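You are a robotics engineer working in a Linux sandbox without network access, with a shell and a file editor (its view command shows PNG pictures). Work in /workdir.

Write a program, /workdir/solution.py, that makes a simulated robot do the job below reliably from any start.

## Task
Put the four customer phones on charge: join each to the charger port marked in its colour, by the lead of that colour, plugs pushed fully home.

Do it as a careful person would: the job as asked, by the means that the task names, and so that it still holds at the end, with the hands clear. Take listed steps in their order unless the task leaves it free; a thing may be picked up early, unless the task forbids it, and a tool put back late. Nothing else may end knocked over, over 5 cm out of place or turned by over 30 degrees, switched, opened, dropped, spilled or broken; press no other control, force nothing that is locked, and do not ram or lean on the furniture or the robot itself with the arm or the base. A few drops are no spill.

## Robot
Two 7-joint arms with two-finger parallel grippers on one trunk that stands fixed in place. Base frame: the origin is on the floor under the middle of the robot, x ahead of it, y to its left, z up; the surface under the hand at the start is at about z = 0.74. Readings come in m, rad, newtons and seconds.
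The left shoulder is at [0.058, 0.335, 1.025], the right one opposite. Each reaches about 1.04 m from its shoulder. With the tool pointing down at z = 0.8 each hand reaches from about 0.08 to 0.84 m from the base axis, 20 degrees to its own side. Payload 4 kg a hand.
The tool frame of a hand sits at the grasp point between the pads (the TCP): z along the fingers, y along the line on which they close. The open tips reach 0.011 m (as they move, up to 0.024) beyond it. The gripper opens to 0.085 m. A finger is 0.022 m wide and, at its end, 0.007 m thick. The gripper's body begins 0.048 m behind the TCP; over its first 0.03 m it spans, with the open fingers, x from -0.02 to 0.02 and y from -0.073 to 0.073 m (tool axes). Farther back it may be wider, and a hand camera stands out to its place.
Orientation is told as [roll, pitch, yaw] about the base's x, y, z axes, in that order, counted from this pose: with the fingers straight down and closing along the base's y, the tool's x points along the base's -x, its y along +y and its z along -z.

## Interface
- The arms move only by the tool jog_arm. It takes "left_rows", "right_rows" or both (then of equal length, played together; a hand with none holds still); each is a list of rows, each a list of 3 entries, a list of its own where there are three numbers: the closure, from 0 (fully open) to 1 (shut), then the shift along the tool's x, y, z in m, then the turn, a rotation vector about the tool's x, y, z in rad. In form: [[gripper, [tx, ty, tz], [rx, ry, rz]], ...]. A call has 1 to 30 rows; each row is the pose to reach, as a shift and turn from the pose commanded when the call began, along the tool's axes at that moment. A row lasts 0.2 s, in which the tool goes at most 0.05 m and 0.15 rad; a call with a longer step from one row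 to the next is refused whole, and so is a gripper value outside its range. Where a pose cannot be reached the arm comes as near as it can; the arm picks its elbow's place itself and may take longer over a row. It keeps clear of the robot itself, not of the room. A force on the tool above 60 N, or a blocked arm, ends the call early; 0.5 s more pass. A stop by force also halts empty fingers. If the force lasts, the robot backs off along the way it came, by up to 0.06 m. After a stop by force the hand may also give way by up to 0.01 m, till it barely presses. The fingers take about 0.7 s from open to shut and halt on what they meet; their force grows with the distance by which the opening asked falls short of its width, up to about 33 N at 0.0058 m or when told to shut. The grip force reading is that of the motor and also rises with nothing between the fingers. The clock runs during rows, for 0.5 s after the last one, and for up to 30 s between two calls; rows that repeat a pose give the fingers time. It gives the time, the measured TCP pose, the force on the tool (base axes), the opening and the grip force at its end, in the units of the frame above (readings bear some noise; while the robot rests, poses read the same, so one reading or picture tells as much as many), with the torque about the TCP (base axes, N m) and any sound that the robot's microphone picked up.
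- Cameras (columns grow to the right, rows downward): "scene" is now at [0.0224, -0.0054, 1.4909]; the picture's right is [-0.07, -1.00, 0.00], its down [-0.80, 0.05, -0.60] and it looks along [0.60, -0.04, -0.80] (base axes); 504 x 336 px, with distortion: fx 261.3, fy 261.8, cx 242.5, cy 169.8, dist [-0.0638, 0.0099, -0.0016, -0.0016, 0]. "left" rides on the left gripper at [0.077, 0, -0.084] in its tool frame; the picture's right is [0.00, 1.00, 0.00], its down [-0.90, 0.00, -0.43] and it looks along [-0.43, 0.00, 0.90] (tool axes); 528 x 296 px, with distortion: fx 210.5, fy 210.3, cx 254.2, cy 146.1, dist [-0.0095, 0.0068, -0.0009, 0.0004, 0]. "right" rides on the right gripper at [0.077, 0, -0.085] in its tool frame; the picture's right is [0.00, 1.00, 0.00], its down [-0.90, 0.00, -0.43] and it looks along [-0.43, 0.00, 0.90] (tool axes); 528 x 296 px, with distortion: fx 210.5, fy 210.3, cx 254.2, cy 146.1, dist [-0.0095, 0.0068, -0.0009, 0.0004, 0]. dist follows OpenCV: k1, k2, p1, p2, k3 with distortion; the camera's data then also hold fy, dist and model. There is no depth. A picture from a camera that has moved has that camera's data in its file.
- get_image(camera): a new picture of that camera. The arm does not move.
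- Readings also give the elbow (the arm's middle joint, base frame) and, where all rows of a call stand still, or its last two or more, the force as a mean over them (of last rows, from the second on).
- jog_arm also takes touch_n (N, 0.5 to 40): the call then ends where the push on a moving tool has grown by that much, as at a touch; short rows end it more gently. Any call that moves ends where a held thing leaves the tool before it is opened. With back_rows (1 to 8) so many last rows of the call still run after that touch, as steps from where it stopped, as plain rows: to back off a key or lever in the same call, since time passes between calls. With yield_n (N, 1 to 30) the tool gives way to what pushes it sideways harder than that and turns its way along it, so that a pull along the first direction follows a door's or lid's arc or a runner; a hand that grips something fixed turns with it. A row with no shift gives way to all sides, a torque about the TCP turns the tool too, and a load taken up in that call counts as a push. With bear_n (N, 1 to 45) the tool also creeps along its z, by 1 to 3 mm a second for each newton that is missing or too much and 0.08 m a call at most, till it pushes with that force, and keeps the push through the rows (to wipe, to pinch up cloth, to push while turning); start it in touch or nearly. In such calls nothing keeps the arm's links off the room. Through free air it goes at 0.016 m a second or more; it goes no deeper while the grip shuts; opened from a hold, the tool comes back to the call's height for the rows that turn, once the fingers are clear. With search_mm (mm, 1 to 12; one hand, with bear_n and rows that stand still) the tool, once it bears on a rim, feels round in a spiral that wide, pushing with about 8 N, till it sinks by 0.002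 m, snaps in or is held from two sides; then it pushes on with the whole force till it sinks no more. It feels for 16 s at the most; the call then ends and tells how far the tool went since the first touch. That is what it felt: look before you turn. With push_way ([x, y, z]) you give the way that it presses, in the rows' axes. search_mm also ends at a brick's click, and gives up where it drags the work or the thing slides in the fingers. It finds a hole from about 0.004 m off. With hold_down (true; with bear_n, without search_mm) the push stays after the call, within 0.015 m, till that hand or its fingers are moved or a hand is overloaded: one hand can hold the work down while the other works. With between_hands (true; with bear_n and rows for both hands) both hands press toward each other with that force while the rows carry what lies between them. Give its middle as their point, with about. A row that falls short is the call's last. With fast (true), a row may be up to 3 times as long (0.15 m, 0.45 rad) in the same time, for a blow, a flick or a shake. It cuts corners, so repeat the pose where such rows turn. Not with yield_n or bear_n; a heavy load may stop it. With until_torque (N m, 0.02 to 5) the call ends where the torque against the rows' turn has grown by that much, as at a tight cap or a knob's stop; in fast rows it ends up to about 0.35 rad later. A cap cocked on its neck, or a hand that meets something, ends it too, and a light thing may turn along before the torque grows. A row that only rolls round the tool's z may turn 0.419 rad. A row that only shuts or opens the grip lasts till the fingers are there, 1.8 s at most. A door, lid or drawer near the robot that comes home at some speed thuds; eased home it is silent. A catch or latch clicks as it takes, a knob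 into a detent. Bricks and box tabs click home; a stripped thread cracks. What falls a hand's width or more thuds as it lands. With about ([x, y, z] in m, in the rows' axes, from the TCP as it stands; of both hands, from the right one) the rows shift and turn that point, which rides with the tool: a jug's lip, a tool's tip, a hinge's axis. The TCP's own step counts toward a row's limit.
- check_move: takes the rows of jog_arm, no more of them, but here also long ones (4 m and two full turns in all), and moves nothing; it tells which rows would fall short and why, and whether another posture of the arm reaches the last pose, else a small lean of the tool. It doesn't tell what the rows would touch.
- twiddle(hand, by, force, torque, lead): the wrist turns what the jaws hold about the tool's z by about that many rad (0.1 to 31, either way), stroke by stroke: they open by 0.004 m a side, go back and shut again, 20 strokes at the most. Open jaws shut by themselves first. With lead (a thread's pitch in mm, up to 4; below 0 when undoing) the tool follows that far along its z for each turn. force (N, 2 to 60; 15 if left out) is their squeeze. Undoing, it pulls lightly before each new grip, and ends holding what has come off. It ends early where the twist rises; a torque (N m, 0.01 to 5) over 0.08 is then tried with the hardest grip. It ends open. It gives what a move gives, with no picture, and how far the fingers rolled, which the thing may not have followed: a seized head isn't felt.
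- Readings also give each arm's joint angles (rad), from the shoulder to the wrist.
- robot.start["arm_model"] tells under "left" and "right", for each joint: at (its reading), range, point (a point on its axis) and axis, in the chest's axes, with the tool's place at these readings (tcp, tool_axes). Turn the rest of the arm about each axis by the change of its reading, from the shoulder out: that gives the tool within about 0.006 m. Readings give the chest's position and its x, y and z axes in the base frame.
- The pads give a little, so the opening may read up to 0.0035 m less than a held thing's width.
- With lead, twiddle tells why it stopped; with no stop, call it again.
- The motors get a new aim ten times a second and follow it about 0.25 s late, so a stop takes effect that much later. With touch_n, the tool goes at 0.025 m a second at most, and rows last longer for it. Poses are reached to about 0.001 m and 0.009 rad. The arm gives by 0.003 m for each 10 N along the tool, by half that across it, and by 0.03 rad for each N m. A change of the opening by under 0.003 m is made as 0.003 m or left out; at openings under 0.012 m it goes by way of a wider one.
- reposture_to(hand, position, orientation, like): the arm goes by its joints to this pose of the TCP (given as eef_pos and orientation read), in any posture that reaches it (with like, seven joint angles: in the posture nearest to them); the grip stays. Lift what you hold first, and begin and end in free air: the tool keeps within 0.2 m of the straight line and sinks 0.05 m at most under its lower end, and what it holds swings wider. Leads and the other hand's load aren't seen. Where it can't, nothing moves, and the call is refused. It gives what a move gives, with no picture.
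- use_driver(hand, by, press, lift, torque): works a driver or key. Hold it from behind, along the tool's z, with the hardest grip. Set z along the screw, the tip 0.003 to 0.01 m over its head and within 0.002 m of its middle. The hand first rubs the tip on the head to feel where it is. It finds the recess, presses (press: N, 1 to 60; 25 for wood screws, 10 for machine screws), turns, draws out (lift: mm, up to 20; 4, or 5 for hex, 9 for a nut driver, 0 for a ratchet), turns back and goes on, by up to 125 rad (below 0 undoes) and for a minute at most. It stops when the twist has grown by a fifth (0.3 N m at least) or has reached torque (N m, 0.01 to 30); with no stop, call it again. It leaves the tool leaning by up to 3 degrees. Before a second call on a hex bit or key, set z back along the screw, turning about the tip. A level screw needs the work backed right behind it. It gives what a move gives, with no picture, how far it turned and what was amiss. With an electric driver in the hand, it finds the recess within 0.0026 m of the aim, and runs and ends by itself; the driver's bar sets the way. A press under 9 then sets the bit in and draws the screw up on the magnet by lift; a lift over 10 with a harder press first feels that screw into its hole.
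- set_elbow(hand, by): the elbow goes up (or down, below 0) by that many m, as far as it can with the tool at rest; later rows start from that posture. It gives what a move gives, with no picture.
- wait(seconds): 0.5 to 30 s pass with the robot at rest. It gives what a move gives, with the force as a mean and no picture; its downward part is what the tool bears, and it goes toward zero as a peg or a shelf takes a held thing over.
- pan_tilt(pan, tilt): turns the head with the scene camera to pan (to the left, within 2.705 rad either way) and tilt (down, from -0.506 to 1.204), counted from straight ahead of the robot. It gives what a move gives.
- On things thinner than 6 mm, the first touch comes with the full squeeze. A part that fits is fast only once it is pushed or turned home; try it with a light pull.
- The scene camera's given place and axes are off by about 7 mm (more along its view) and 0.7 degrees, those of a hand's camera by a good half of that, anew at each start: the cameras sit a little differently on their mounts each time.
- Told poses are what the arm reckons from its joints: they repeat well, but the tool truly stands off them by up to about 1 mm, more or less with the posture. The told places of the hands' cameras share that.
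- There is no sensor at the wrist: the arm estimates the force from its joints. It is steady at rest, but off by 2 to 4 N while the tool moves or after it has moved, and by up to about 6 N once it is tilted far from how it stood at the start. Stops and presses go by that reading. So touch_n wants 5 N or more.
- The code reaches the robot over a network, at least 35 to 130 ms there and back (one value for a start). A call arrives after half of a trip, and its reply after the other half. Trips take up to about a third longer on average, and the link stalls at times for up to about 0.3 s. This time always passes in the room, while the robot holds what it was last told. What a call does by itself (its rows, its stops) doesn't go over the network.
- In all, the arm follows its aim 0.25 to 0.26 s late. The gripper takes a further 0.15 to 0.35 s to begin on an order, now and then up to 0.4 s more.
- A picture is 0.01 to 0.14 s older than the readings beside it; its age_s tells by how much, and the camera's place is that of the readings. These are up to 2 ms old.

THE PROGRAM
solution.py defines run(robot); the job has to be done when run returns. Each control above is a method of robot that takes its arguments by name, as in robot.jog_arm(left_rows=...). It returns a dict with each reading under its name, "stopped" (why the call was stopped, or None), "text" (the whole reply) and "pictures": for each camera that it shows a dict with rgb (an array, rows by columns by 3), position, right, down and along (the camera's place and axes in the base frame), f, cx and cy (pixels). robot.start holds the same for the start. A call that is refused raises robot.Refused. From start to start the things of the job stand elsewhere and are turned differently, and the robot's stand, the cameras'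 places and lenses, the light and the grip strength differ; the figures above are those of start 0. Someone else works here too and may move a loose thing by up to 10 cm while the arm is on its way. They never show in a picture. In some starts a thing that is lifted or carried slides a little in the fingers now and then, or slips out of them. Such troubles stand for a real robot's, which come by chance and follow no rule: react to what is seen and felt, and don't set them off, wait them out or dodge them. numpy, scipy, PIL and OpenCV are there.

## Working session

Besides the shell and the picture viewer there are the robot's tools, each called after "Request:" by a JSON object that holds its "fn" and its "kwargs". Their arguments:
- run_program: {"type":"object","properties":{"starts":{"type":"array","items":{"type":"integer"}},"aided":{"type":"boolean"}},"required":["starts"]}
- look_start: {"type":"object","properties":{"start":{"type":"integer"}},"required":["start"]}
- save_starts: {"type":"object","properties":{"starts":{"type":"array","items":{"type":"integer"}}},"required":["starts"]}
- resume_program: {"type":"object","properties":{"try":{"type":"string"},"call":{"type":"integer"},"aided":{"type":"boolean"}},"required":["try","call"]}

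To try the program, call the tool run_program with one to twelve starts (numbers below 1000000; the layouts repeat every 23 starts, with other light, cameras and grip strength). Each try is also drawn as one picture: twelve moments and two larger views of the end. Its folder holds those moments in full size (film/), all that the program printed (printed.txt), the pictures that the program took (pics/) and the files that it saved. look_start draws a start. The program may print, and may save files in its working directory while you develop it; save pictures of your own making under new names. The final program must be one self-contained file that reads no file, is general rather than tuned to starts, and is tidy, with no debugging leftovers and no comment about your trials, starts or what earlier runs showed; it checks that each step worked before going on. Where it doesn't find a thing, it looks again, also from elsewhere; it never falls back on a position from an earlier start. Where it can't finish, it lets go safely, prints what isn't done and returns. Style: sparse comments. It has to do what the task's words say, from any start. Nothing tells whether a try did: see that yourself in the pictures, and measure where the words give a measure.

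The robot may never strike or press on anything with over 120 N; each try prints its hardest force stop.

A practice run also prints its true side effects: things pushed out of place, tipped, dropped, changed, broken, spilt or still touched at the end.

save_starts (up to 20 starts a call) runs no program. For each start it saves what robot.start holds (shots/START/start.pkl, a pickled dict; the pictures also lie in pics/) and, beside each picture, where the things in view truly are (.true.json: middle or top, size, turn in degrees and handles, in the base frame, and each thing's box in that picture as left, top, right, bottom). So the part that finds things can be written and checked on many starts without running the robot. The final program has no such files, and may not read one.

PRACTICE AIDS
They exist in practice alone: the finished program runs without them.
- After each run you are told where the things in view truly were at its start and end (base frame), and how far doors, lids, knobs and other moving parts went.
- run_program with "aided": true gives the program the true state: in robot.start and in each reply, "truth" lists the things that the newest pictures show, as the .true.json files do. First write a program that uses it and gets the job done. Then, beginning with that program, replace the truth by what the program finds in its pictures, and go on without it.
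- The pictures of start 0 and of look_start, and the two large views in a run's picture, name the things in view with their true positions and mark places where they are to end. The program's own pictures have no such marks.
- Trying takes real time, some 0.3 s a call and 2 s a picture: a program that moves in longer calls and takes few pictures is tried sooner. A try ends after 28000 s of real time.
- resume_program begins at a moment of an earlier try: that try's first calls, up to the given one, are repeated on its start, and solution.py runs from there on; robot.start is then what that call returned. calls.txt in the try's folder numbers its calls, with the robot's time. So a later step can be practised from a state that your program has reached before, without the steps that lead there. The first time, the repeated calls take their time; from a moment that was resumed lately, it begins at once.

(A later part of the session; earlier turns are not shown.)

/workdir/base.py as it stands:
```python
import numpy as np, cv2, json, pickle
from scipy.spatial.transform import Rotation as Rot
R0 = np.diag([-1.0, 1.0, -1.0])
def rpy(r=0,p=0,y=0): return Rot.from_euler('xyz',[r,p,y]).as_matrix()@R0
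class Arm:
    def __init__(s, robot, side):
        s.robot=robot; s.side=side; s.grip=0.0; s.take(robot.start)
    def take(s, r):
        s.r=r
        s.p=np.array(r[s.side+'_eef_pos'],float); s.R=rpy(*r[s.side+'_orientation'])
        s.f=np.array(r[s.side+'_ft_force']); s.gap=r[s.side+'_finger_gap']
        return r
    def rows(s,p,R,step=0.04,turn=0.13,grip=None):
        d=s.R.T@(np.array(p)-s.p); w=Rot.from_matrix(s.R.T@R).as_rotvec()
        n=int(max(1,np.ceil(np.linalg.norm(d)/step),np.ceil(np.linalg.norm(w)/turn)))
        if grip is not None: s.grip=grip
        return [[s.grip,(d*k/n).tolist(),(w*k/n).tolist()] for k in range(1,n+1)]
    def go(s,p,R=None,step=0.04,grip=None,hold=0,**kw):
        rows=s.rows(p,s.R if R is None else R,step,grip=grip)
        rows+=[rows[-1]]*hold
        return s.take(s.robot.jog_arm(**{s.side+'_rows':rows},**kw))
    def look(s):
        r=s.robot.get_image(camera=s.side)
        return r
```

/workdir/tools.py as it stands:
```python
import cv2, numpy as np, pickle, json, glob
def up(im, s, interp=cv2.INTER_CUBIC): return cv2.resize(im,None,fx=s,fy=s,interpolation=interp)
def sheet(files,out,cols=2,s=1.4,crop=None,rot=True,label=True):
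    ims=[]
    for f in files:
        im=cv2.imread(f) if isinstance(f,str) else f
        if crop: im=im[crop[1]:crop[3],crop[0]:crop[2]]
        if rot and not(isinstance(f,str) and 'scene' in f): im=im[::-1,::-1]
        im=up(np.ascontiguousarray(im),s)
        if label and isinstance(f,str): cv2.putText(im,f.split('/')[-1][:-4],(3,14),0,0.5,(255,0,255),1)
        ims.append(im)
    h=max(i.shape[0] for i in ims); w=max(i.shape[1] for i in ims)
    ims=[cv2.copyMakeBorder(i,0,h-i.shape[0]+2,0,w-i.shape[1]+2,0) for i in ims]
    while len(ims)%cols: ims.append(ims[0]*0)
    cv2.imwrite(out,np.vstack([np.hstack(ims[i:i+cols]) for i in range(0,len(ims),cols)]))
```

View /workdir/v/a.png

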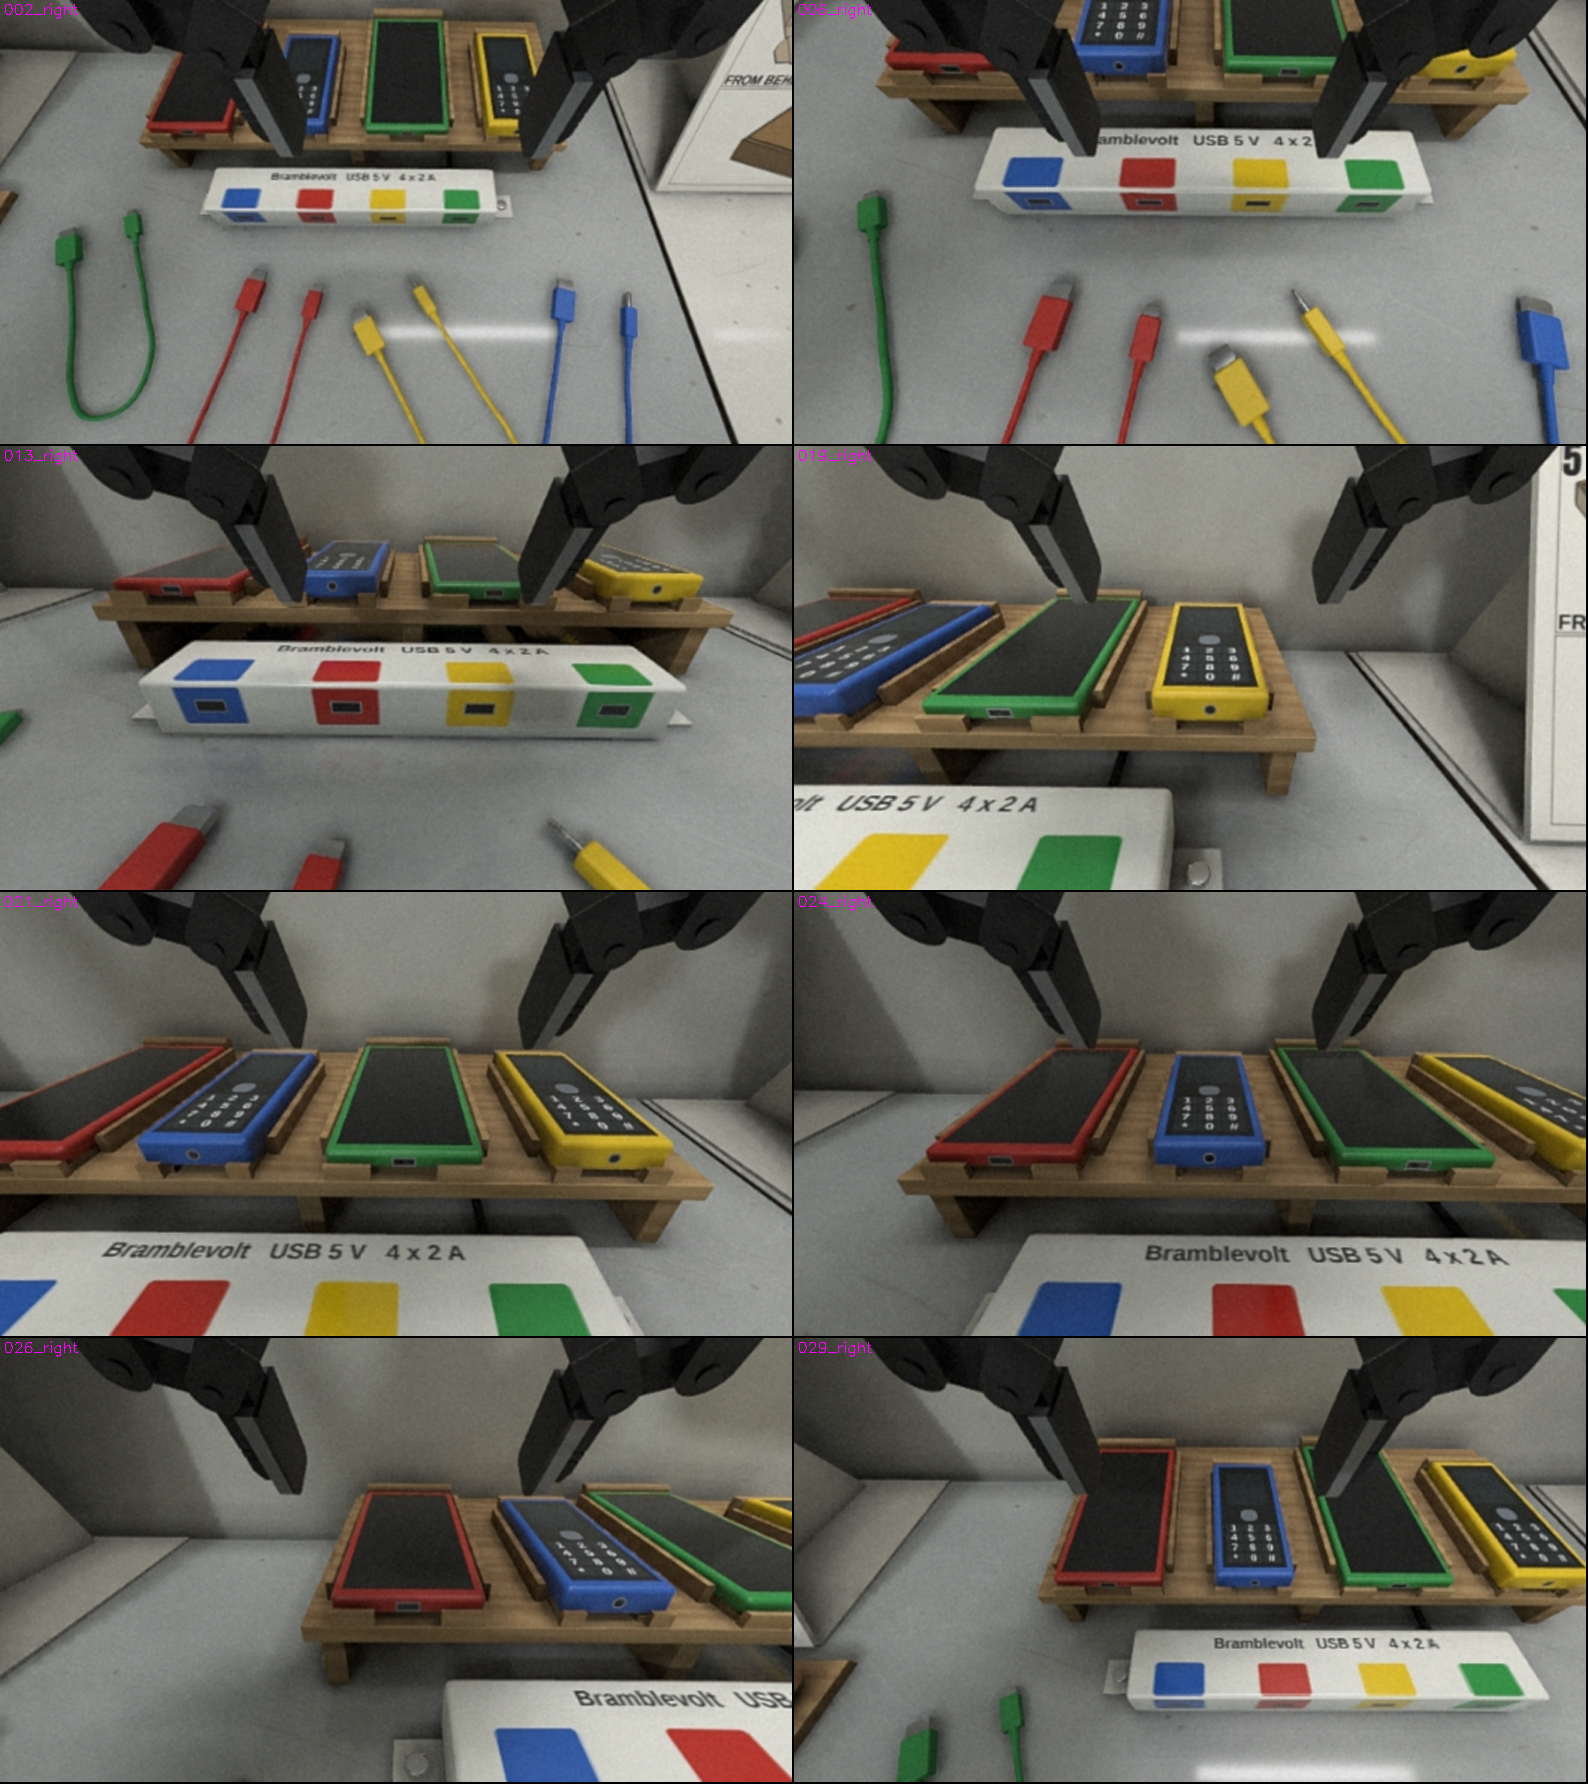

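```bash
cd /workdir; cat >> tools.py <<'E'
class Cam:
    def __init__(s,d):
        s.p=np.array(d['position'],float); s.R=np.array([d['right'],d['down'],d['along']],float).T
        u,_,vt=np.linalg.svd(s.R); s.R=u@vt
        s.K=np.array([[d['f'],0,d['cx']],[0,d.get('fy',d['f']),d['cy']],[0,0,1.]]); s.D=np.array(d.get('dist',[0]*5),float)
        s.rgb=d.get('rgb')
    def ray(s,uv):
        uv=np.asarray(uv,float); n=cv2.undistortPoints(uv.reshape(-1,1,2),s.K,s.D).reshape(-1,2)
        d=np.c_[n,np.ones(len(n))]@s.R.T; d/=np.linalg.norm(d,axis=1)[:,None]
        return d.reshape(uv.shape[:-1]+(3,))
    def pix(s,P):
        P=np.asarray(P,float); q=(P.reshape(-1,3)-s.p)@s.R
        return cv2.projectPoints(q,np.zeros(3),np.zeros(3),s.K,s.D)[0].reshape(P.shape[:-1]+(2,))
    def onz(s,uv,z):
        d=s.ray(uv); return s.p+d*((z-s.p[2])/d[...,2])[...,None]
def load(f):
    d=json.load(open(f[:-4]+'.json')); d['rgb']=cv2.imread(f)[:,:,::-1].copy(); return d
def tri(cams,uvs):
    A=np.zeros((3,3));b=np.zeros(3)
    for c,uv in zip(cams,uvs):
        d=c.ray(uv);M=np.eye(3)-np.outer(d,d);A+=M;b+=M@c.p
    P=np.linalg.solve(A,b)
    return P,[np.round(c.pix(P)-uv,1) for c,uv in zip(cams,uvs)]
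def ortho(c,o,ex,ey,nx,ny,res):
    i,j=np.meshgrid(np.arange(nx),np.arange(ny))
    P=np.array(o)+i[...,None]*res*np.array(ex)+j[...,None]*res*np.array(ey)
    uv=c.pix(P).astype(np.float32)
    return cv2.remap(c.rgb,uv[...,0],uv[...,1],cv2.INTER_CUBIC)
E
python3 -c "
from tools import *
D='runs/004_start0/pics/'
C={n:Cam(load(D+'%03d_right.png'%n)) for n in (2,4,6,9,11,13,16,19,21,24,26,29,32,35,38)}
def u(x,y,col,row): return [527-((x-col*794+.5)/1.5-.5),295-((y-row*446+.5)/1.5-.5)]
for nm,a,b,c in [('blue',(241,216),(1040,202),(209,705)),('red',(317,217),(1150,203),(345,707)),('yel',(389,218),(1259,203),(478,709)),('gr',(459,218),(1369,205),(614,710))]:
    print(nm,tri([C[2],C[6],C[13]],[u(*a,0,0),u(*b,1,0),u(*c,0,1)]))
print('Pblue',tri([C[6],C[13],C[21],C[24],C[26]],[u(1119,66,1,0),u(332,585,0,1),u(192,1154,0,2),u(1209,1158,1,2),u(619,1602,0,3)]))
print('Pgreen',tri([C[6],C[13],C[19],C[21],C[24]],[u(1288,72,1,0),u(493,593,0,1),u(1000,713,1,1),u(403,1161,0,2),u(1417,1165,1,2)]))
print('Pred',tri([C[13],C[24],C[26]],[u(170,589,0,1),u(1003,1159,1,2),u(407,1606,0,3)]))
print('Pyel',tri([C[13],C[19],C[21]],[u(656,589,0,1),u(1210,710,1,1),u(613,1158,0,2)]))
print('charger top front L',tri([C[6],C[13]],[u(976,189,1,0),u(141,684,0,1)]))
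print('charger top back L',tri([C[6],C[13]],[u(993,129,1,0),u(190,642,0,1)]))
print('charger top back R',tri([C[6],C[13]],[u(1412,131,1,0),u(641,646,0,1)]))
print('shelf front top R',tri([C[19],C[21]],[u(1315,737,1,1),u(714,1183,0,2)]))
ims=[up(C[13].rgb[::-1,::-1][120:200,170:360].copy(),8), up(C[24].rgb[::-1,::-1][155:200,110:300].copy(),8)]
c=C[38]; ims.append(up(c.rgb[::-1,::-1][95:165,210:400].copy(),8))
cv2.imwrite('v/a.png',np.vstack(ims)[:,:,::-1])
"
```

```text
blue (array([0.66422439, 0.09152007, 0.76576733]), [array([-1.4, -0.9]), array([2.2, 1.6]), array([-0.1, -0.1])])
red (array([0.66383059, 0.02939061, 0.76486094]), [array([ 0.5, -0.7]), array([-0.2,  1.3]), array([-0.6, -0.3])])
yel (array([ 0.66458981, -0.03134366,  0.76280665]), [array([ 0.8, -0.1]), array([-0.7,  0.9]), array([-0.7, -0.9])])
gr (array([ 0.66300619, -0.09188795,  0.76409289]), [array([ 0.2, -0.6]), array([-0.8,  1.2]), array([ 0.5, -0.4])])
Pblue (array([0.7299235 , 0.04631524, 0.80116315]), [array([1.1, 3.8]), array([ 1.1, -1.5]), array([-0.7, -2.1]), array([-0.6, -0.3]), array([-1.5,  0.2])])
Pgreen (array([ 0.73051732, -0.04726809,  0.79741902]), [array([-1.3,  4.1]), array([ 1. , -0.5]), array([ 0.8, -2.5]), array([-0.4, -1.7]), array([-0.1,  0.1])])
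Pred (array([0.73168731, 0.14089201, 0.79881101]), [array([-0.3, -1. ]), array([ 1.2, -0.4]), array([-0.7,  1.5])])
Pyel (array([ 0.73110986, -0.14198166,  0.80059202]), [array([1. , 0.2]), array([-0. , -0.7]), array([-1.2,  0.2])])
charger top front L (array([0.66401525, 0.11734497, 0.77730538]), [array([ 0., -0.]), array([-0.1,  0. ])])
charger top back L (array([0.70187057, 0.11806866, 0.77955068]), [array([ 0.1, -0. ]), array([-0.1,  0. ])])
charger top back R (array([ 0.70039956, -0.11968704,  0.7786968 ]), [array([-3.2, -1. ]), array([3.9, 0.3])])
shelf front top R (array([ 0.72813126, -0.19000026,  0.78837868]), [array([0. , 0.2]), array([-0. , -0.2])])
```

View /workdir/v/a.png

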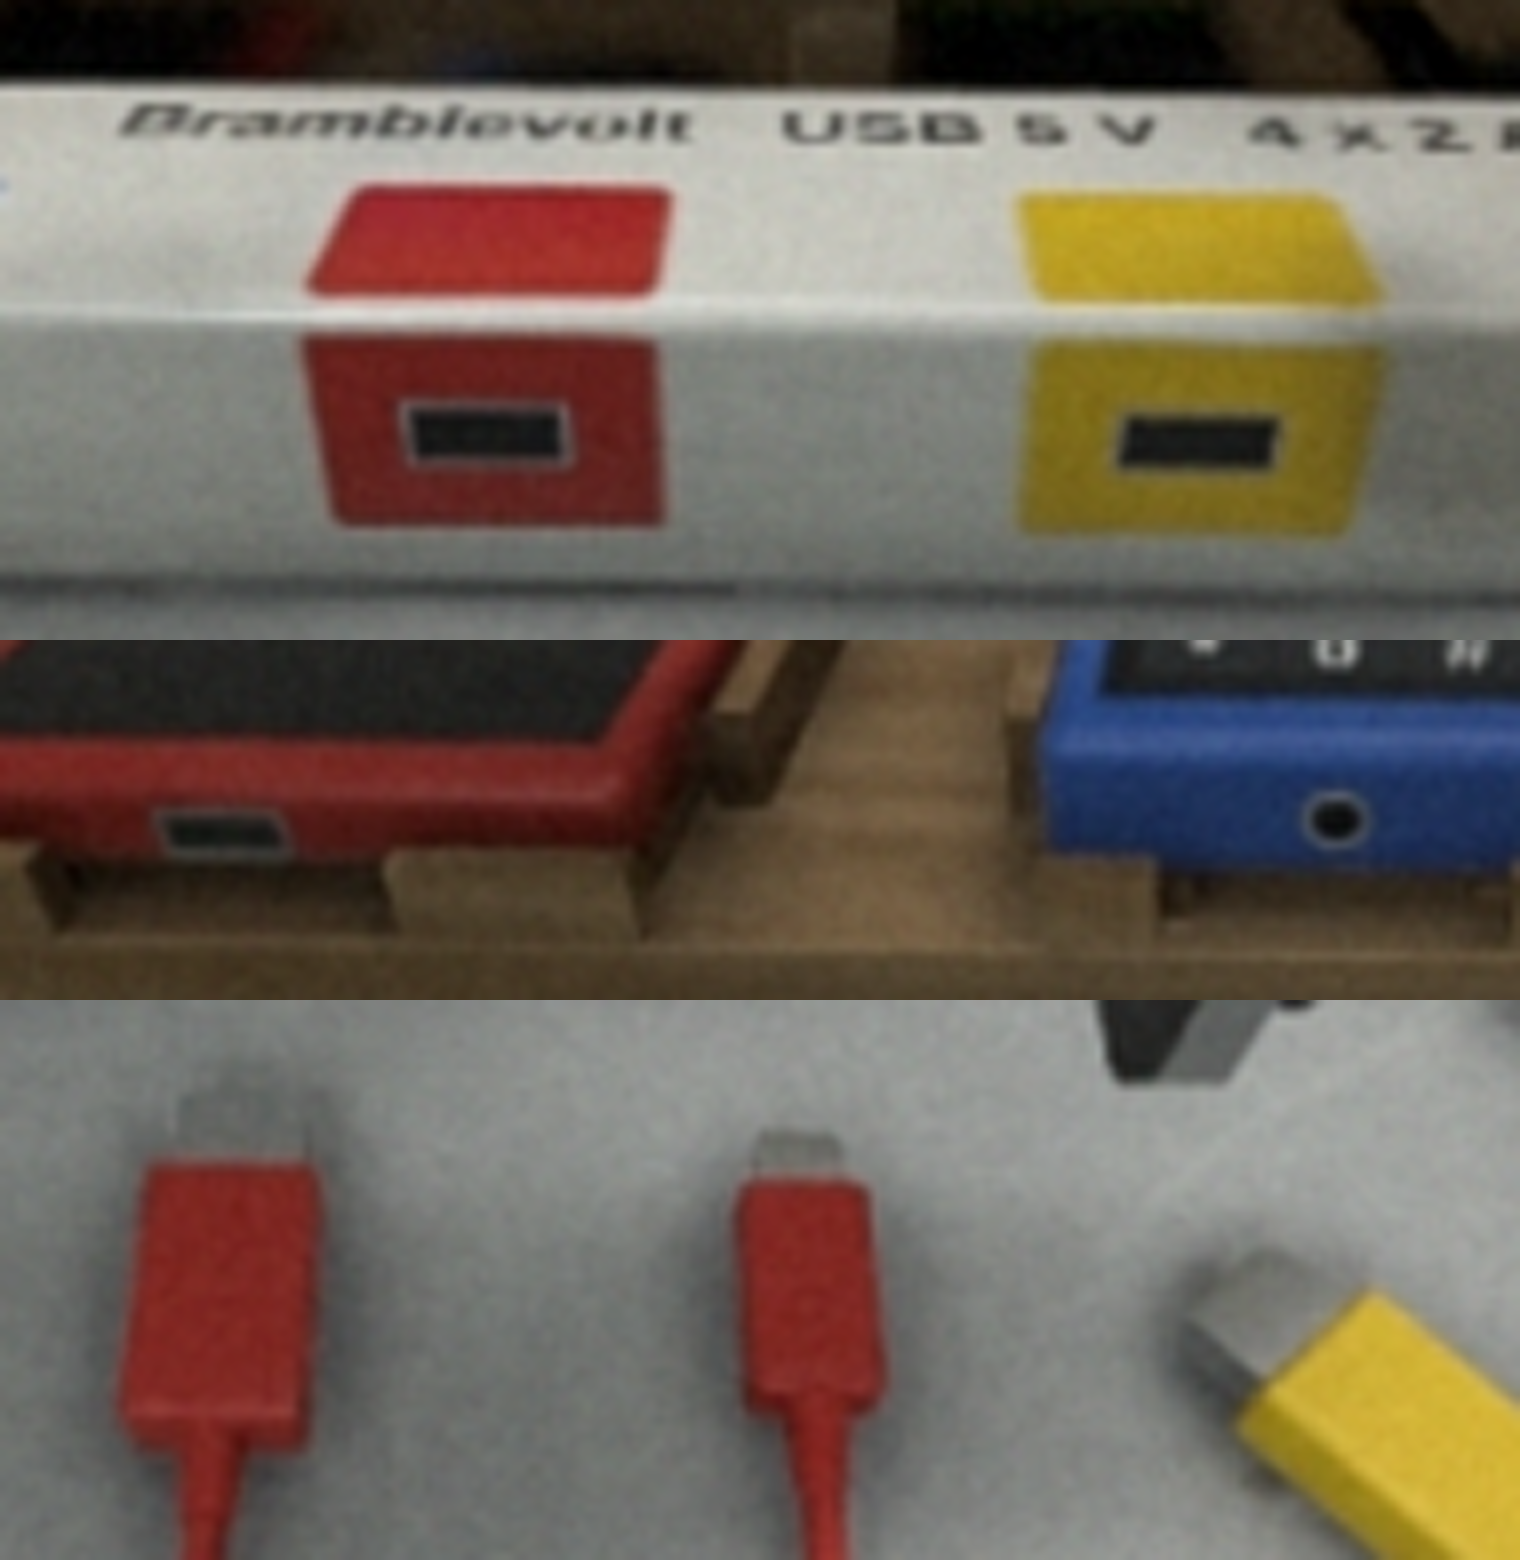

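```bash
cd /workdir; python3 -c "
from tools import *
from scipy.optimize import least_squares
from scipy.spatial.transform import Rotation as Rot
D='runs/004_start0/pics/'
C={n:Cam(load(D+'%03d_right.png'%n)) for n in (2,4,6,9,11,13,16,19,21,24,26,29,32,35,38)}
def u(x,y,col,row): return [527-((x-col*794+.5)/1.5-.5),295-((y-row*446+.5)/1.5-.5)]
obs=[]
for k,(a,b,c) in enumerate([((241,216),(1040,202),(209,705)),((317,217),(1150,203),(345,707)),((389,218),(1259,203),(478,709)),((459,218),(1369,205),(614,710))]):
    obs+=[(k,2,u(*a,0,0)),(k,6,u(*b,1,0)),(k,13,u(*c,0,1))]
for k,ns,us in [(4,[6,13,21,24,26,29],[u(1119,66,1,0),u(332,585,0,1),u(192,1154,0,2),u(1209,1158,1,2),u(619,1602,0,3),u(1254,1583,1,3)]),(5,[6,13,19,21,24],[u(1288,72,1,0),u(493,593,0,1),u(1000,713,1,1),u(403,1161,0,2),u(1417,1165,1,2)]),(6,[13,24,26],[u(170,589,0,1),u(1003,1159,1,2),u(407,1606,0,3)]),(7,[13,19,21],[u(656,589,0,1),u(1210,710,1,1),u(613,1158,0,2)])]:
    obs+=[(k,n,x) for n,x in zip(ns,us)]
import copy
def adj(c,x):
    d=copy.copy(c); d.p=c.p+c.R@x[:3]; d.R=c.R@Rot.from_rotvec(x[3:6]).as_matrix(); return d
P0=np.array([[.66,.09,.76],[.66,.03,.76],[.66,-.03,.76],[.66,-.09,.76],[.723,.047,.797],[.723,-.047,.795],[.723,.141,.795],[.723,-.141,.798]])
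def res(x):
    P=x[6:].reshape(-1,3)
    return np.r_[np.concatenate([adj(C[n],x).pix(P[k])-uv for k,n,uv in obs]),x[:3]/.004*.5,x[3:6]/.007*.5,(P[4:,:2]-P0[4:,:2]).ravel()/.001]
s=least_squares(res,np.r_[np.zeros(6),P0.ravel()]); x=s.x; print(x[:6].round(4),np.sqrt(np.mean(s.fun**2))); P=x[6:].reshape(-1,3); print(P.round(4))
rows=[]
for k,ns in [(1,(2,6,11,13)),(4,(6,13,24,29)),(5,(6,13,21,29)),(7,(2,16,19,21))]:
    rows.append(np.hstack([ortho(adj(C[n],x),P[k]+[0,.018,.012],[0,-1,0],[0,0,-1],360,240,.0001) for n in ns]))
r=[]
for n,c,yaw,z in [(38,(.594,.081),-10,.748),(38,(.586,.03),-10,.747),(35,(.593,-.061),31,.7445)]:
    a=np.radians(yaw);ex=np.array([np.cos(a),np.sin(a),0]);ey=np.array([np.sin(a),-np.cos(a),0])
    im=ortho(adj(C[n],x),np.r_[c,z]-.03*ex-.015*ey,ex,ey,480,240,.000125)
    for i in range(0,480,40): cv2.line(im,(i,0),(i,20 if i!=240 else 40),(0,0,0))
    r.append(im)
rows.append(np.hstack(r))
cv2.imwrite('v/a.png',np.vstack(rows)[:,:,::-1])
"
```

```text
[ 0.0012 -0.0039 -0.0063  0.0096 -0.0047 -0.0085] 0.5175689228475844
[[ 0.6587  0.0945  0.7614]
 [ 0.6584  0.0309  0.7613]
 [ 0.6594 -0.0315  0.7601]
 [ 0.6577 -0.094   0.7619]
 [ 0.7225  0.0472  0.7998]
 [ 0.7231 -0.047   0.7965]
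 [ 0.7236  0.1412  0.7963]
 [ 0.7229 -0.1414  0.7999]]
```

View /workdir/v/a.png

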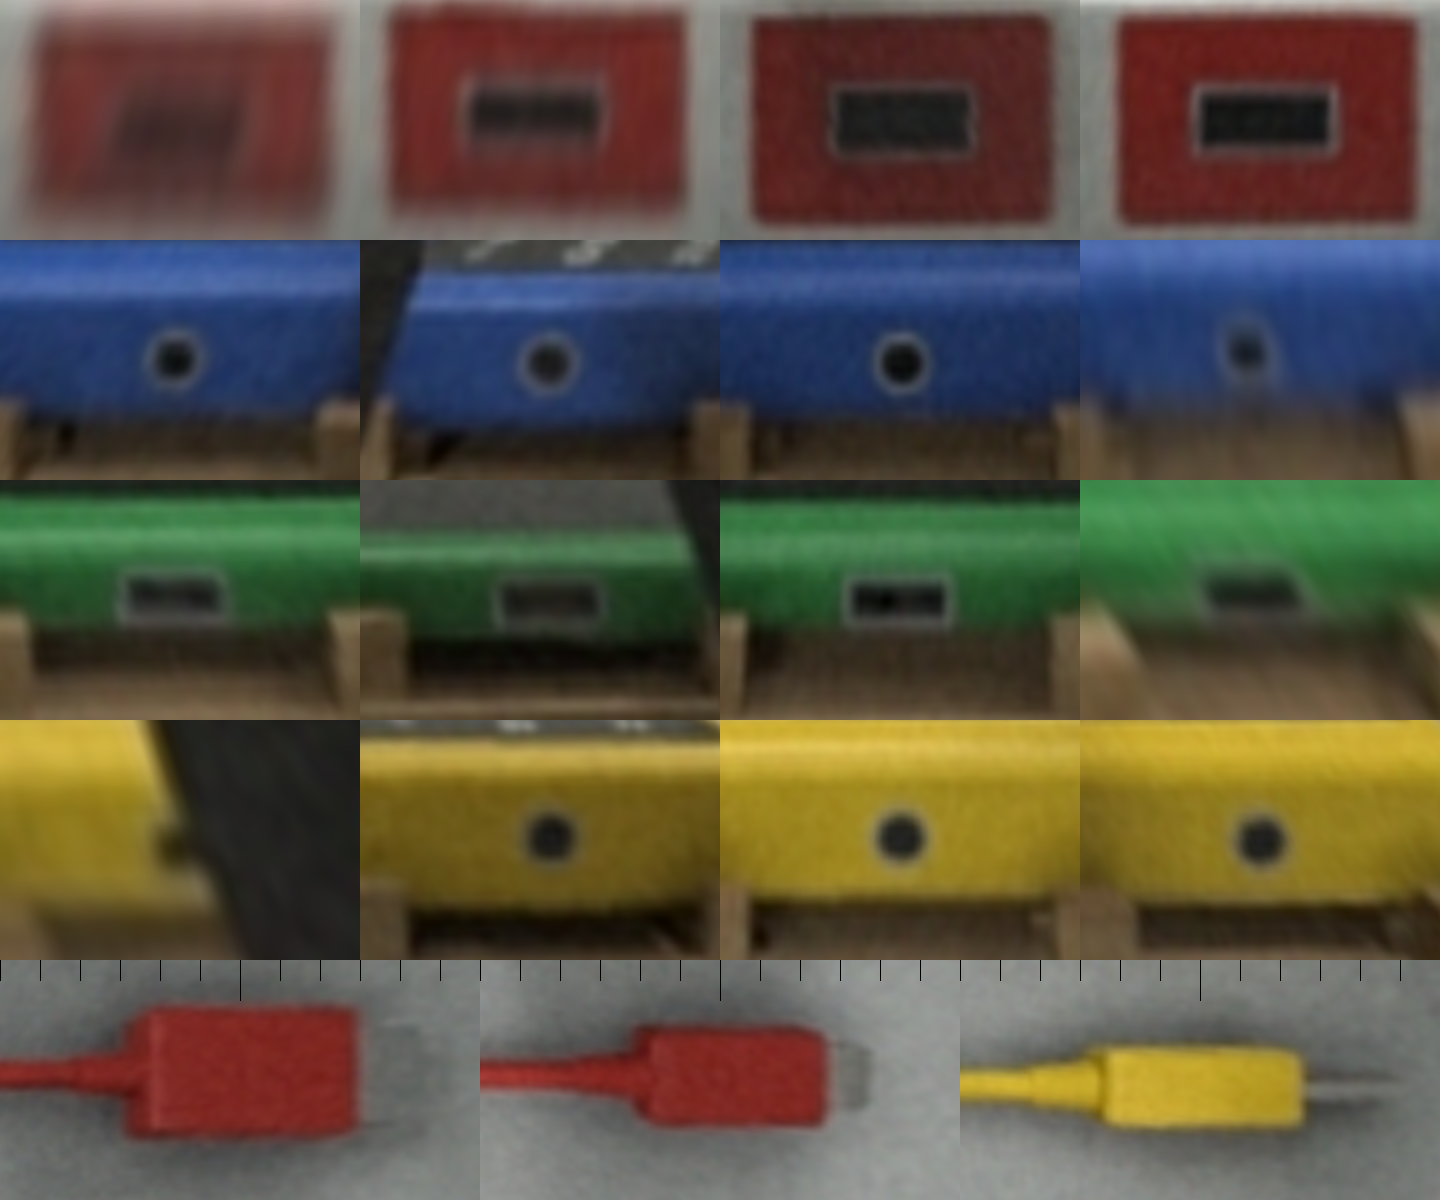

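```bash
cd /workdir; cat > e2.py <<'E'
np.set_printoptions(precision=4,suppress=True)
def run(robot):
    a=Arm(robot,'right'); b=Arm(robot,'left')
    def rep(tag,r):
        extra={k:v for k,v in r.items() if not k.startswith(('left','right','chest','head','text','pictures','truth','time'))and v is not None}
        print(tag,'t%.1f'%r['time_s'],a.p,np.array(r['right_orientation']),'F',a.f,'gap',a.gap,r['right_grasp_force'],extra)
    def tr(names):
        r=a.look()
        for t in r['truth']:
            if any(n in t['name'] for n in names): print('   ',t['name'],t['centre'],t.get('yaw'),t.get('tilt'),t.get('foot_top_z'))
    T=-0.35
    a.go([0.55,0.0,0.85],rpy(),grip=0.66)
    rep('pre',a.go([0.52,-0.01,0.775],rpy(),hold=2))
    rep('touch0',a.go([0.52,-0.01,0.755],step=0.002,touch_n=6)); print(a.r['text'][-300:])
    rep('w',a.take(robot.wait(seconds=0.5)))
    a.go([0.52,-0.01,0.80]);a.go([0.52,-0.01,0.775],rpy(0,T,0),hold=2)
    rep('touchT',a.go([0.52,-0.01,0.755],step=0.002,touch_n=6))
    rep('w',a.take(robot.wait(seconds=0.5)))
    zt=a.p[2]
    a.go(a.p+[0,0,0.04])
    yaw=np.radians(-10); ex=np.array([np.cos(yaw),np.sin(yaw),0]); R=rpy(0,T,yaw)
    c=np.array([0.594,0.081,0.744])+ex*0.002   # body centre
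    p=c-ex*(0.002+0.024*np.sin(-T)); p[2]=zt+0.001
    a.go(p+[0,0,0.04],R,hold=1); tr(['red'])
    a.go(p+[0,0,0.01],R); rep('at',a.go(p,R,hold=2)); tr(['red'])
    rep('shut',a.take(robot.jog_arm(right_rows=[[1.0,[0,0,0],[0,0,0]]]))); a.grip=1.0; tr(['red'])
    off=a.R.T@(c+ex*0.025-a.p); print('tip in tool',off)
    rep('lift',a.go(a.p+[-0.01,0,0.03],step=0.01,hold=1)); tr(['red'])
    R=rpy(0,T,0); port=np.array([0.6584,0.0309,0.7605])
    q=port-R@off
    a.go(q+[-0.01,0,0.01],R,step=0.02)
    a.go(q+[-0.005,0,0],R,hold=2); rep('front',a.go(q+[-0.005,0,0],R,hold=2)); tr(['red'])
    for k in range(14):
        d=a.R.T@np.array([0.002,0,0])
        rep('in%d'%k,a.take(robot.jog_arm(right_rows=[[1.0,d.tolist(),[0,0,0]]]*3)))
        if k%3==2: tr(['red wide'])
        if a.f[0]<-35 or a.f[0]>35: break
    tr(['red'])
    d=a.R.T@np.array([-0.003,0,0])
    rep('ease',a.take(robot.jog_arm(right_rows=[[1.0,d.tolist(),[0,0,0]]]*3)))
    rep('open',a.take(robot.jog_arm(right_rows=[[0.66,[0,0,0],[0,0,0]]]))); a.grip=0.66
    a.go(a.p+[-0.01,0,0.05]); tr(['red'])
    a.go([0.55,-0.2,0.95]); robot.get_image(camera='scene')
E
cat base.py e2.py > solution.py
```

```text
(no output)
```

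Request:
{"fn": "run_program", "kwargs": {"starts": [0], "aided": true}}

```text
start 0: the program ran to its end; ended at 46 s after 47 calls; force stops 0; side effects: none; picture: runs/005_start0/film.png
truly, at the start (base frame, m): green charging lead middle [0.564, 0.187, 0.742]; green wide plug middle [0.633, 0.25, 0.744], turned -64.0 degrees; green small plug middle [0.657, 0.203, 0.743], turned -64.0 degrees; red charging lead middle [0.502, 0.071, 0.742]; red wide plug middle [0.594, 0.081, 0.744], turned -100.0 degrees; red small plug middle [0.586, 0.03, 0.743], turned -100.0 degrees; yellow charging lead middle [0.5, -0.087, 0.742]; yellow wide plug middle [0.563, -0.018, 0.744], turned -59.0 degrees; yellow pin plug middle [0.593, -0.061, 0.744], turned -59.0 degrees; blue charging lead middle [0.494, -0.177, 0.742]; blue wide plug middle [0.588, -0.177, 0.744], turned -106.0 degrees; blue pin plug middle [0.577, -0.228, 0.744], turned -106.0 degrees; inner frame middle [0.485, 0.392, 0.759], turned -90.0 degrees; teal battery middle [0.569, 0.392, 0.758], turned -90.0 degrees; frame rest middle [0.569, 0.392, 0.75], turned -90.0 degrees; rose gold cover middle [0.651, 0.392, 0.759], turned -90.0 degrees
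truly, at the end (base frame, m): green charging lead middle [0.564, 0.187, 0.742]; green wide plug middle [0.633, 0.25, 0.744], turned -64.0 degrees; green small plug middle [0.657, 0.203, 0.743], turned -64.0 degrees; red charging lead middle [0.545, 0.019, 0.748]; red wide plug middle [0.642, 0.031, 0.76], turned -90.0 degrees; red small plug middle [0.622, 0.021, 0.743], turned -66.0 degrees; yellow charging lead middle [0.5, -0.087, 0.742]; yellow wide plug middle [0.563, -0.018, 0.744], turned -59.0 degrees; yellow pin plug middle [0.593, -0.061, 0.744], turned -59.0 degrees; blue charging lead middle [0.494, -0.177, 0.742]; blue wide plug middle [0.588, -0.177, 0.744], turned -106.0 degrees; blue pin plug middle [0.577, -0.228, 0.744], turned -106.0 degrees; yellow customer phone middle [0.783, -0.141, 0.798], turned -90.0 degrees; inner frame middle [0.485, 0.392, 0.759], turned -90.0 degrees; teal battery middle [0.569, 0.392, 0.758], turned -90.0 degrees; frame rest middle [0.569, 0.392, 0.75], turned -90.0 degrees
 [0.53, 0.02, 0.747] None None None
    red wide plug [0.627, 0.03, 0.761] -90.0 90 [0.757, 0.765]
    red small plug [0.607, 0.024, 0.743] -64.0 90 [0.74, 0.747]
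    red customer phone [0.796, 0.141, 0.795] -90.0 0 [0.79, 0.799]
in0 t25.0 [0.6207 0.03   0.7845] [ 0.    -0.346 -0.002] F [-1.1 -1.9  1.1] gap 0.016 32.4 {}
in1 t26.1 [0.6229 0.0301 0.7849] [ 0.    -0.346 -0.002] F [-0.8 -1.3  0.5] gap 0.016 33.2 {}
in2 t27.3 [0.6249 0.0301 0.7849] [ 0.    -0.346 -0.002] F [-0.5 -1.9  0.5] gap 0.016 32.9 {}
    red wide plug [0.633, 0.03, 0.761] -90.0 90 [0.757, 0.766]
in3 t28.5 [0.6268 0.0299 0.7847] [ 0.    -0.346 -0.002] F [-0.5 -1.3  0.6] gap 0.016 32.9 {}
in4 t29.6 [0.6289 0.0309 0.7848] [ 0.    -0.346 -0.002] F [-1.4 -1.   0.1] gap 0.016 32.9 {}
in5 t30.8 [0.6299 0.031  0.7842] [ 0.    -0.344  0.   ] F [-3.2 -0.4 -0.4] gap 0.016 32.9 {}
    red wide plug [0.638, 0.031, 0.76] -90.0 86 [0.755, 0.766]
in6 t32.0 [0.631  0.0307 0.7844] [-0.002 -0.344  0.   ] F [-4.9 -0.3 -0.4] gap 0.016 32.9 {}
in7 t33.1 [0.6319 0.0312 0.7843] [-0.002 -0.341  0.   ] F [-7.5 -1.1  0. ] gap 0.016 32.8 {}
in8 t34.3 [0.6323 0.0313 0.7843] [-0.004 -0.339  0.   ] F [-9.4 -1.8  0.7] gap 0.016 32.9 {}
    red wide plug [0.64, 0.031, 0.76] -90.0 86 [0.755, 0.766]
in9 t35.5 [0.6326 0.0313 0.7844] [-0.004 -0.337  0.002] F [-11.5  -2.3   1.9] gap 0.016 32.9 {}
in10 t36.7 [0.633  0.0313 0.7844] [-0.005 -0.334  0.002] F [-13.7  -2.7   2.6] gap 0.016 32.4 {}
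in11 t37.8 [0.6342 0.0314 0.7843] [-0.005 -0.334  0.002] F [-17.2  -3.6   4.7] gap 0.016 33.2 {}
    red wide plug [0.642, 0.031, 0.76] -90.0 86 [0.755, 0.766]
in12 t39.0 [0.6343 0.0314 0.7844] [-0.005 -0.328  0.002] F [-20.   -4.3   4.7] gap 0.016 32.5 {}
in13 t40.2 [0.6344 0.0315 0.7844] [-0.007 -0.325  0.002] F [-23.5  -5.3   5.7] gap 0.016 33.4 {}
    red charging lead [0.545, 0.019, 0.748] None None None
    red wide plug [0.642, 0.031, 0.761] -90.0 86 [0.755, 0.766]
    red small plug [0.622, 0.022, 0.743] -66.0 90 [0.74, 0.747]
    red customer phone [0.796, 0.141, 0.795] -90.0 0 [0.79, 0.799]
ease t41.4 [0.6344 0.0315 0.7843] [-0.005 -0.33   0.002] F [-18.3  -3.9   4. ] gap 0.016 33.0 {}
open t43.2 [0.6345 0.0314 0.7845] [-0.004 -0.33   0.   ] F [-0.6 -0.1  0.3] gap 0.0287 0.0 {}
    red charging lead [0.545, 0.019, 0.748] None None None
    red wide plug [0.642, 0.031, 0.76] -90.0 86 [0.755, 0.766]
    red small plug [0.622, 0.021, 0.743] -66.0 90 [0.74, 0.747]
    red customer phone [0.796, 0.141, 0.795] -90.0 0 [0.79, 0.799]
```

```bash
cd /workdir; d=$(ls -d runs/* | tail -1); echo $d; cut -c1-260 $d/printed.txt | grep -v 'lead\|small'; ls $d/pics/*png | wc -l
```

```text
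runs/005_start0
pre t3.7 [ 0.5189 -0.0097  0.7754] [ 0.007 -0.002 -0.002] F [ 0.2 -0.8  1.1] gap 0.0287 0.0 {}
touch0 t6.2 [ 0.5197 -0.0091  0.7639] [ 0.007  0.    -0.002] F [-0.5  0.6  1.2] gap 0.0287 0.1 {'stopped': "stopped in row 10 (right hand): the force on the tool changed by as much as was asked; the commanded pose now lies on the row's line, as far along as th
]
chest position: [0.0001, 0.0001, 1.025]
chest axes: [[1.0, 0.0, 0.0], [0.0, 1.0, 0.0], [0.0, 0.0, 1.0]]
head pan, tilt: [-0.068, 0.932]
stopped in row 10 (right hand): the force on the tool changed by as much as was asked; the commanded pose now lies on the row's line, as far along as the tool got
w t7.3 [ 0.5198 -0.0092  0.7639] [ 0.007 -0.002 -0.002] F [-0.4  0.5  0.6] gap 0.0287 0.0 {}
touchT t11.7 [ 0.5197 -0.0096  0.7668] [-0.004 -0.346  0.004] F [-1.8 -1.7  3.4] gap 0.0287 0.0 {'stopped': "stopped in row 7 (right hand): the force on the tool changed by as much as was asked; the commanded pose now lies on the row's line, as far along as th
w t12.7 [ 0.5198 -0.0095  0.7668] [-0.004 -0.346  0.004] F [-1.7 -1.6  3.1] gap 0.0287 0.0 {}
    red wide plug [0.594, 0.081, 0.744] -100.0 90 [0.74, 0.748]
    red customer phone [0.796, 0.141, 0.795] -90.0 0 [0.79, 0.799]
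at t17.3 [0.586  0.0822 0.7678] [ 0.    -0.347 -0.178] F [-1.2 -0.9  3. ] gap 0.0287 0.0 {}
    red wide plug [0.594, 0.081, 0.744] -100.0 90 [0.74, 0.748]
    red customer phone [0.796, 0.141, 0.795] -90.0 0 [0.79, 0.799]
shut t18.5 [0.5861 0.0822 0.768 ] [ 0.    -0.347 -0.178] F [-1.2 -1.   3.1] gap 0.016 32.8 {}
    red wide plug [0.594, 0.08, 0.744] -100.0 90 [0.74, 0.749]
    red customer phone [0.796, 0.141, 0.795] -90.0 0 [0.79, 0.799]
tip in tool [-0.0247  0.0003  0.0345]
lift t20.1 [0.5755 0.0825 0.7975] [ 0.    -0.345 -0.178] F [-0.8 -2.4  0.3] gap 0.016 32.8 {}
    red wide plug [0.584, 0.081, 0.774] -100.0 90 [0.769, 0.778]
    red customer phone [0.796, 0.141, 0.795] -90.0 0 [0.79, 0.799]
front t23.8 [0.6187 0.03   0.7845] [ 0.    -0.346 -0.002] F [-1.3 -1.9  0.9] gap 0.016 32.3 {}
    red wide plug [0.627, 0.03, 0.761] -90.0 90 [0.757, 0.765]
    red customer phone [0.796, 0.141, 0.795] -90.0 0 [0.79, 0.799]
in0 t25.0 [0.6207 0.03   0.7845] [ 0.    -0.346 -0.002] F [-1.1 -1.9  1.1] gap 0.016 32.4 {}
in1 t26.1 [0.6229 0.0301 0.7849] [ 0.    -0.346 -0.002] F [-0.8 -1.3  0.5] gap 0.016 33.2 {}
in2 t27.3 [0.6249 0.0301 0.7849] [ 0.    -0.346 -0.002] F [-0.5 -1.9  0.5] gap 0.016 32.9 {}
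    red wide plug [0.633, 0.03, 0.761] -90.0 90 [0.757, 0.766]
in3 t28.5 [0.6268 0.0299 0.7847] [ 0.    -0.346 -0.002] F [-0.5 -1.3  0.6] gap 0.016 32.9 {}
in4 t29.6 [0.6289 0.0309 0.7848] [ 0.    -0.346 -0.002] F [-1.4 -1.   0.1] gap 0.016 32.9 {}
in5 t30.8 [0.6299 0.031  0.7842] [ 0.    -0.344  0.   ] F [-3.2 -0.4 -0.4] gap 0.016 32.9 {}
    red wide plug [0.638, 0.031, 0.76] -90.0 86 [0.755, 0.766]
in6 t32.0 [0.631  0.0307 0.7844] [-0.002 -0.344  0.   ] F [-4.9 -0.3 -0.4] gap 0.016 32.9 {}
in7 t33.1 [0.6319 0.0312 0.7843] [-0.002 -0.341  0.   ] F [-7.5 -1.1  0. ] gap 0.016 32.8 {}
in8 t34.3 [0.6323 0.0313 0.7843] [-0.004 -0.339  0.   ] F [-9.4 -1.8  0.7] gap 0.016 32.9 {}
    red wide plug [0.64, 0.031, 0.76] -90.0 86 [0.755, 0.766]
in9 t35.5 [0.6326 0.0313 0.7844] [-0.004 -0.337  0.002] F [-11.5  -2.3   1.9] gap 0.016 32.9 {}
in10 t36.7 [0.633  0.0313 0.7844] [-0.005 -0.334  0.002] F [-13.7  -2.7   2.6] gap 0.016 32.4 {}
in11 t37.8 [0.6342 0.0314 0.7843] [-0.005 -0.334  0.002] F [-17.2  -3.6   4.7] gap 0.016 33.2 {}
    red wide plug [0.642, 0.031, 0.76] -90.0 86 [0.755, 0.766]
in12 t39.0 [0.6343 0.0314 0.7844] [-0.005 -0.328  0.002] F [-20.   -4.3   4.7] gap 0.016 32.5 {}
in13 t40.2 [0.6344 0.0315 0.7844] [-0.007 -0.325  0.002] F [-23.5  -5.3   5.7] gap 0.016 33.4 {}
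    red wide plug [0.642, 0.031, 0.761] -90.0 86 [0.755, 0.766]
    red customer phone [0.796, 0.141, 0.795] -90.0 0 [0.79, 0.799]
ease t41.4 [0.6344 0.0315 0.7843] [-0.005 -0.33   0.002] F [-18.3  -3.9   4. ] gap 0.016 33.0 {}
open t43.2 [0.6345 0.0314 0.7845] [-0.004 -0.33   0.   ] F [-0.6 -0.1  0.3] gap 0.0287 0.0 {}
    red wide plug [0.642, 0.031, 0.76] -90.0 86 [0.755, 0.766]
    red customer phone [0.796, 0.141, 0.795] -90.0 0 [0.79, 0.799]
15
```

```bash
cd /workdir; python3 -c "
from tools import *
f=sorted(glob.glob('runs/005_start0/pics/*right.png'))[1:]
print(len(f))
sheet([f[i] for i in (1,2,4,5,6,7,8,9)],'v/a.png',4,3,crop=(190,160,320,296))
sheet([f[4],f[-1]],'v/b.png',2,1.5)
a=cv2.imread('v/a.png');b=cv2.imread('v/b.png')
cv2.imwrite('v/a.png',np.vstack([a,b[:,:a.shape[1]]]))
"
```

```text
11
```

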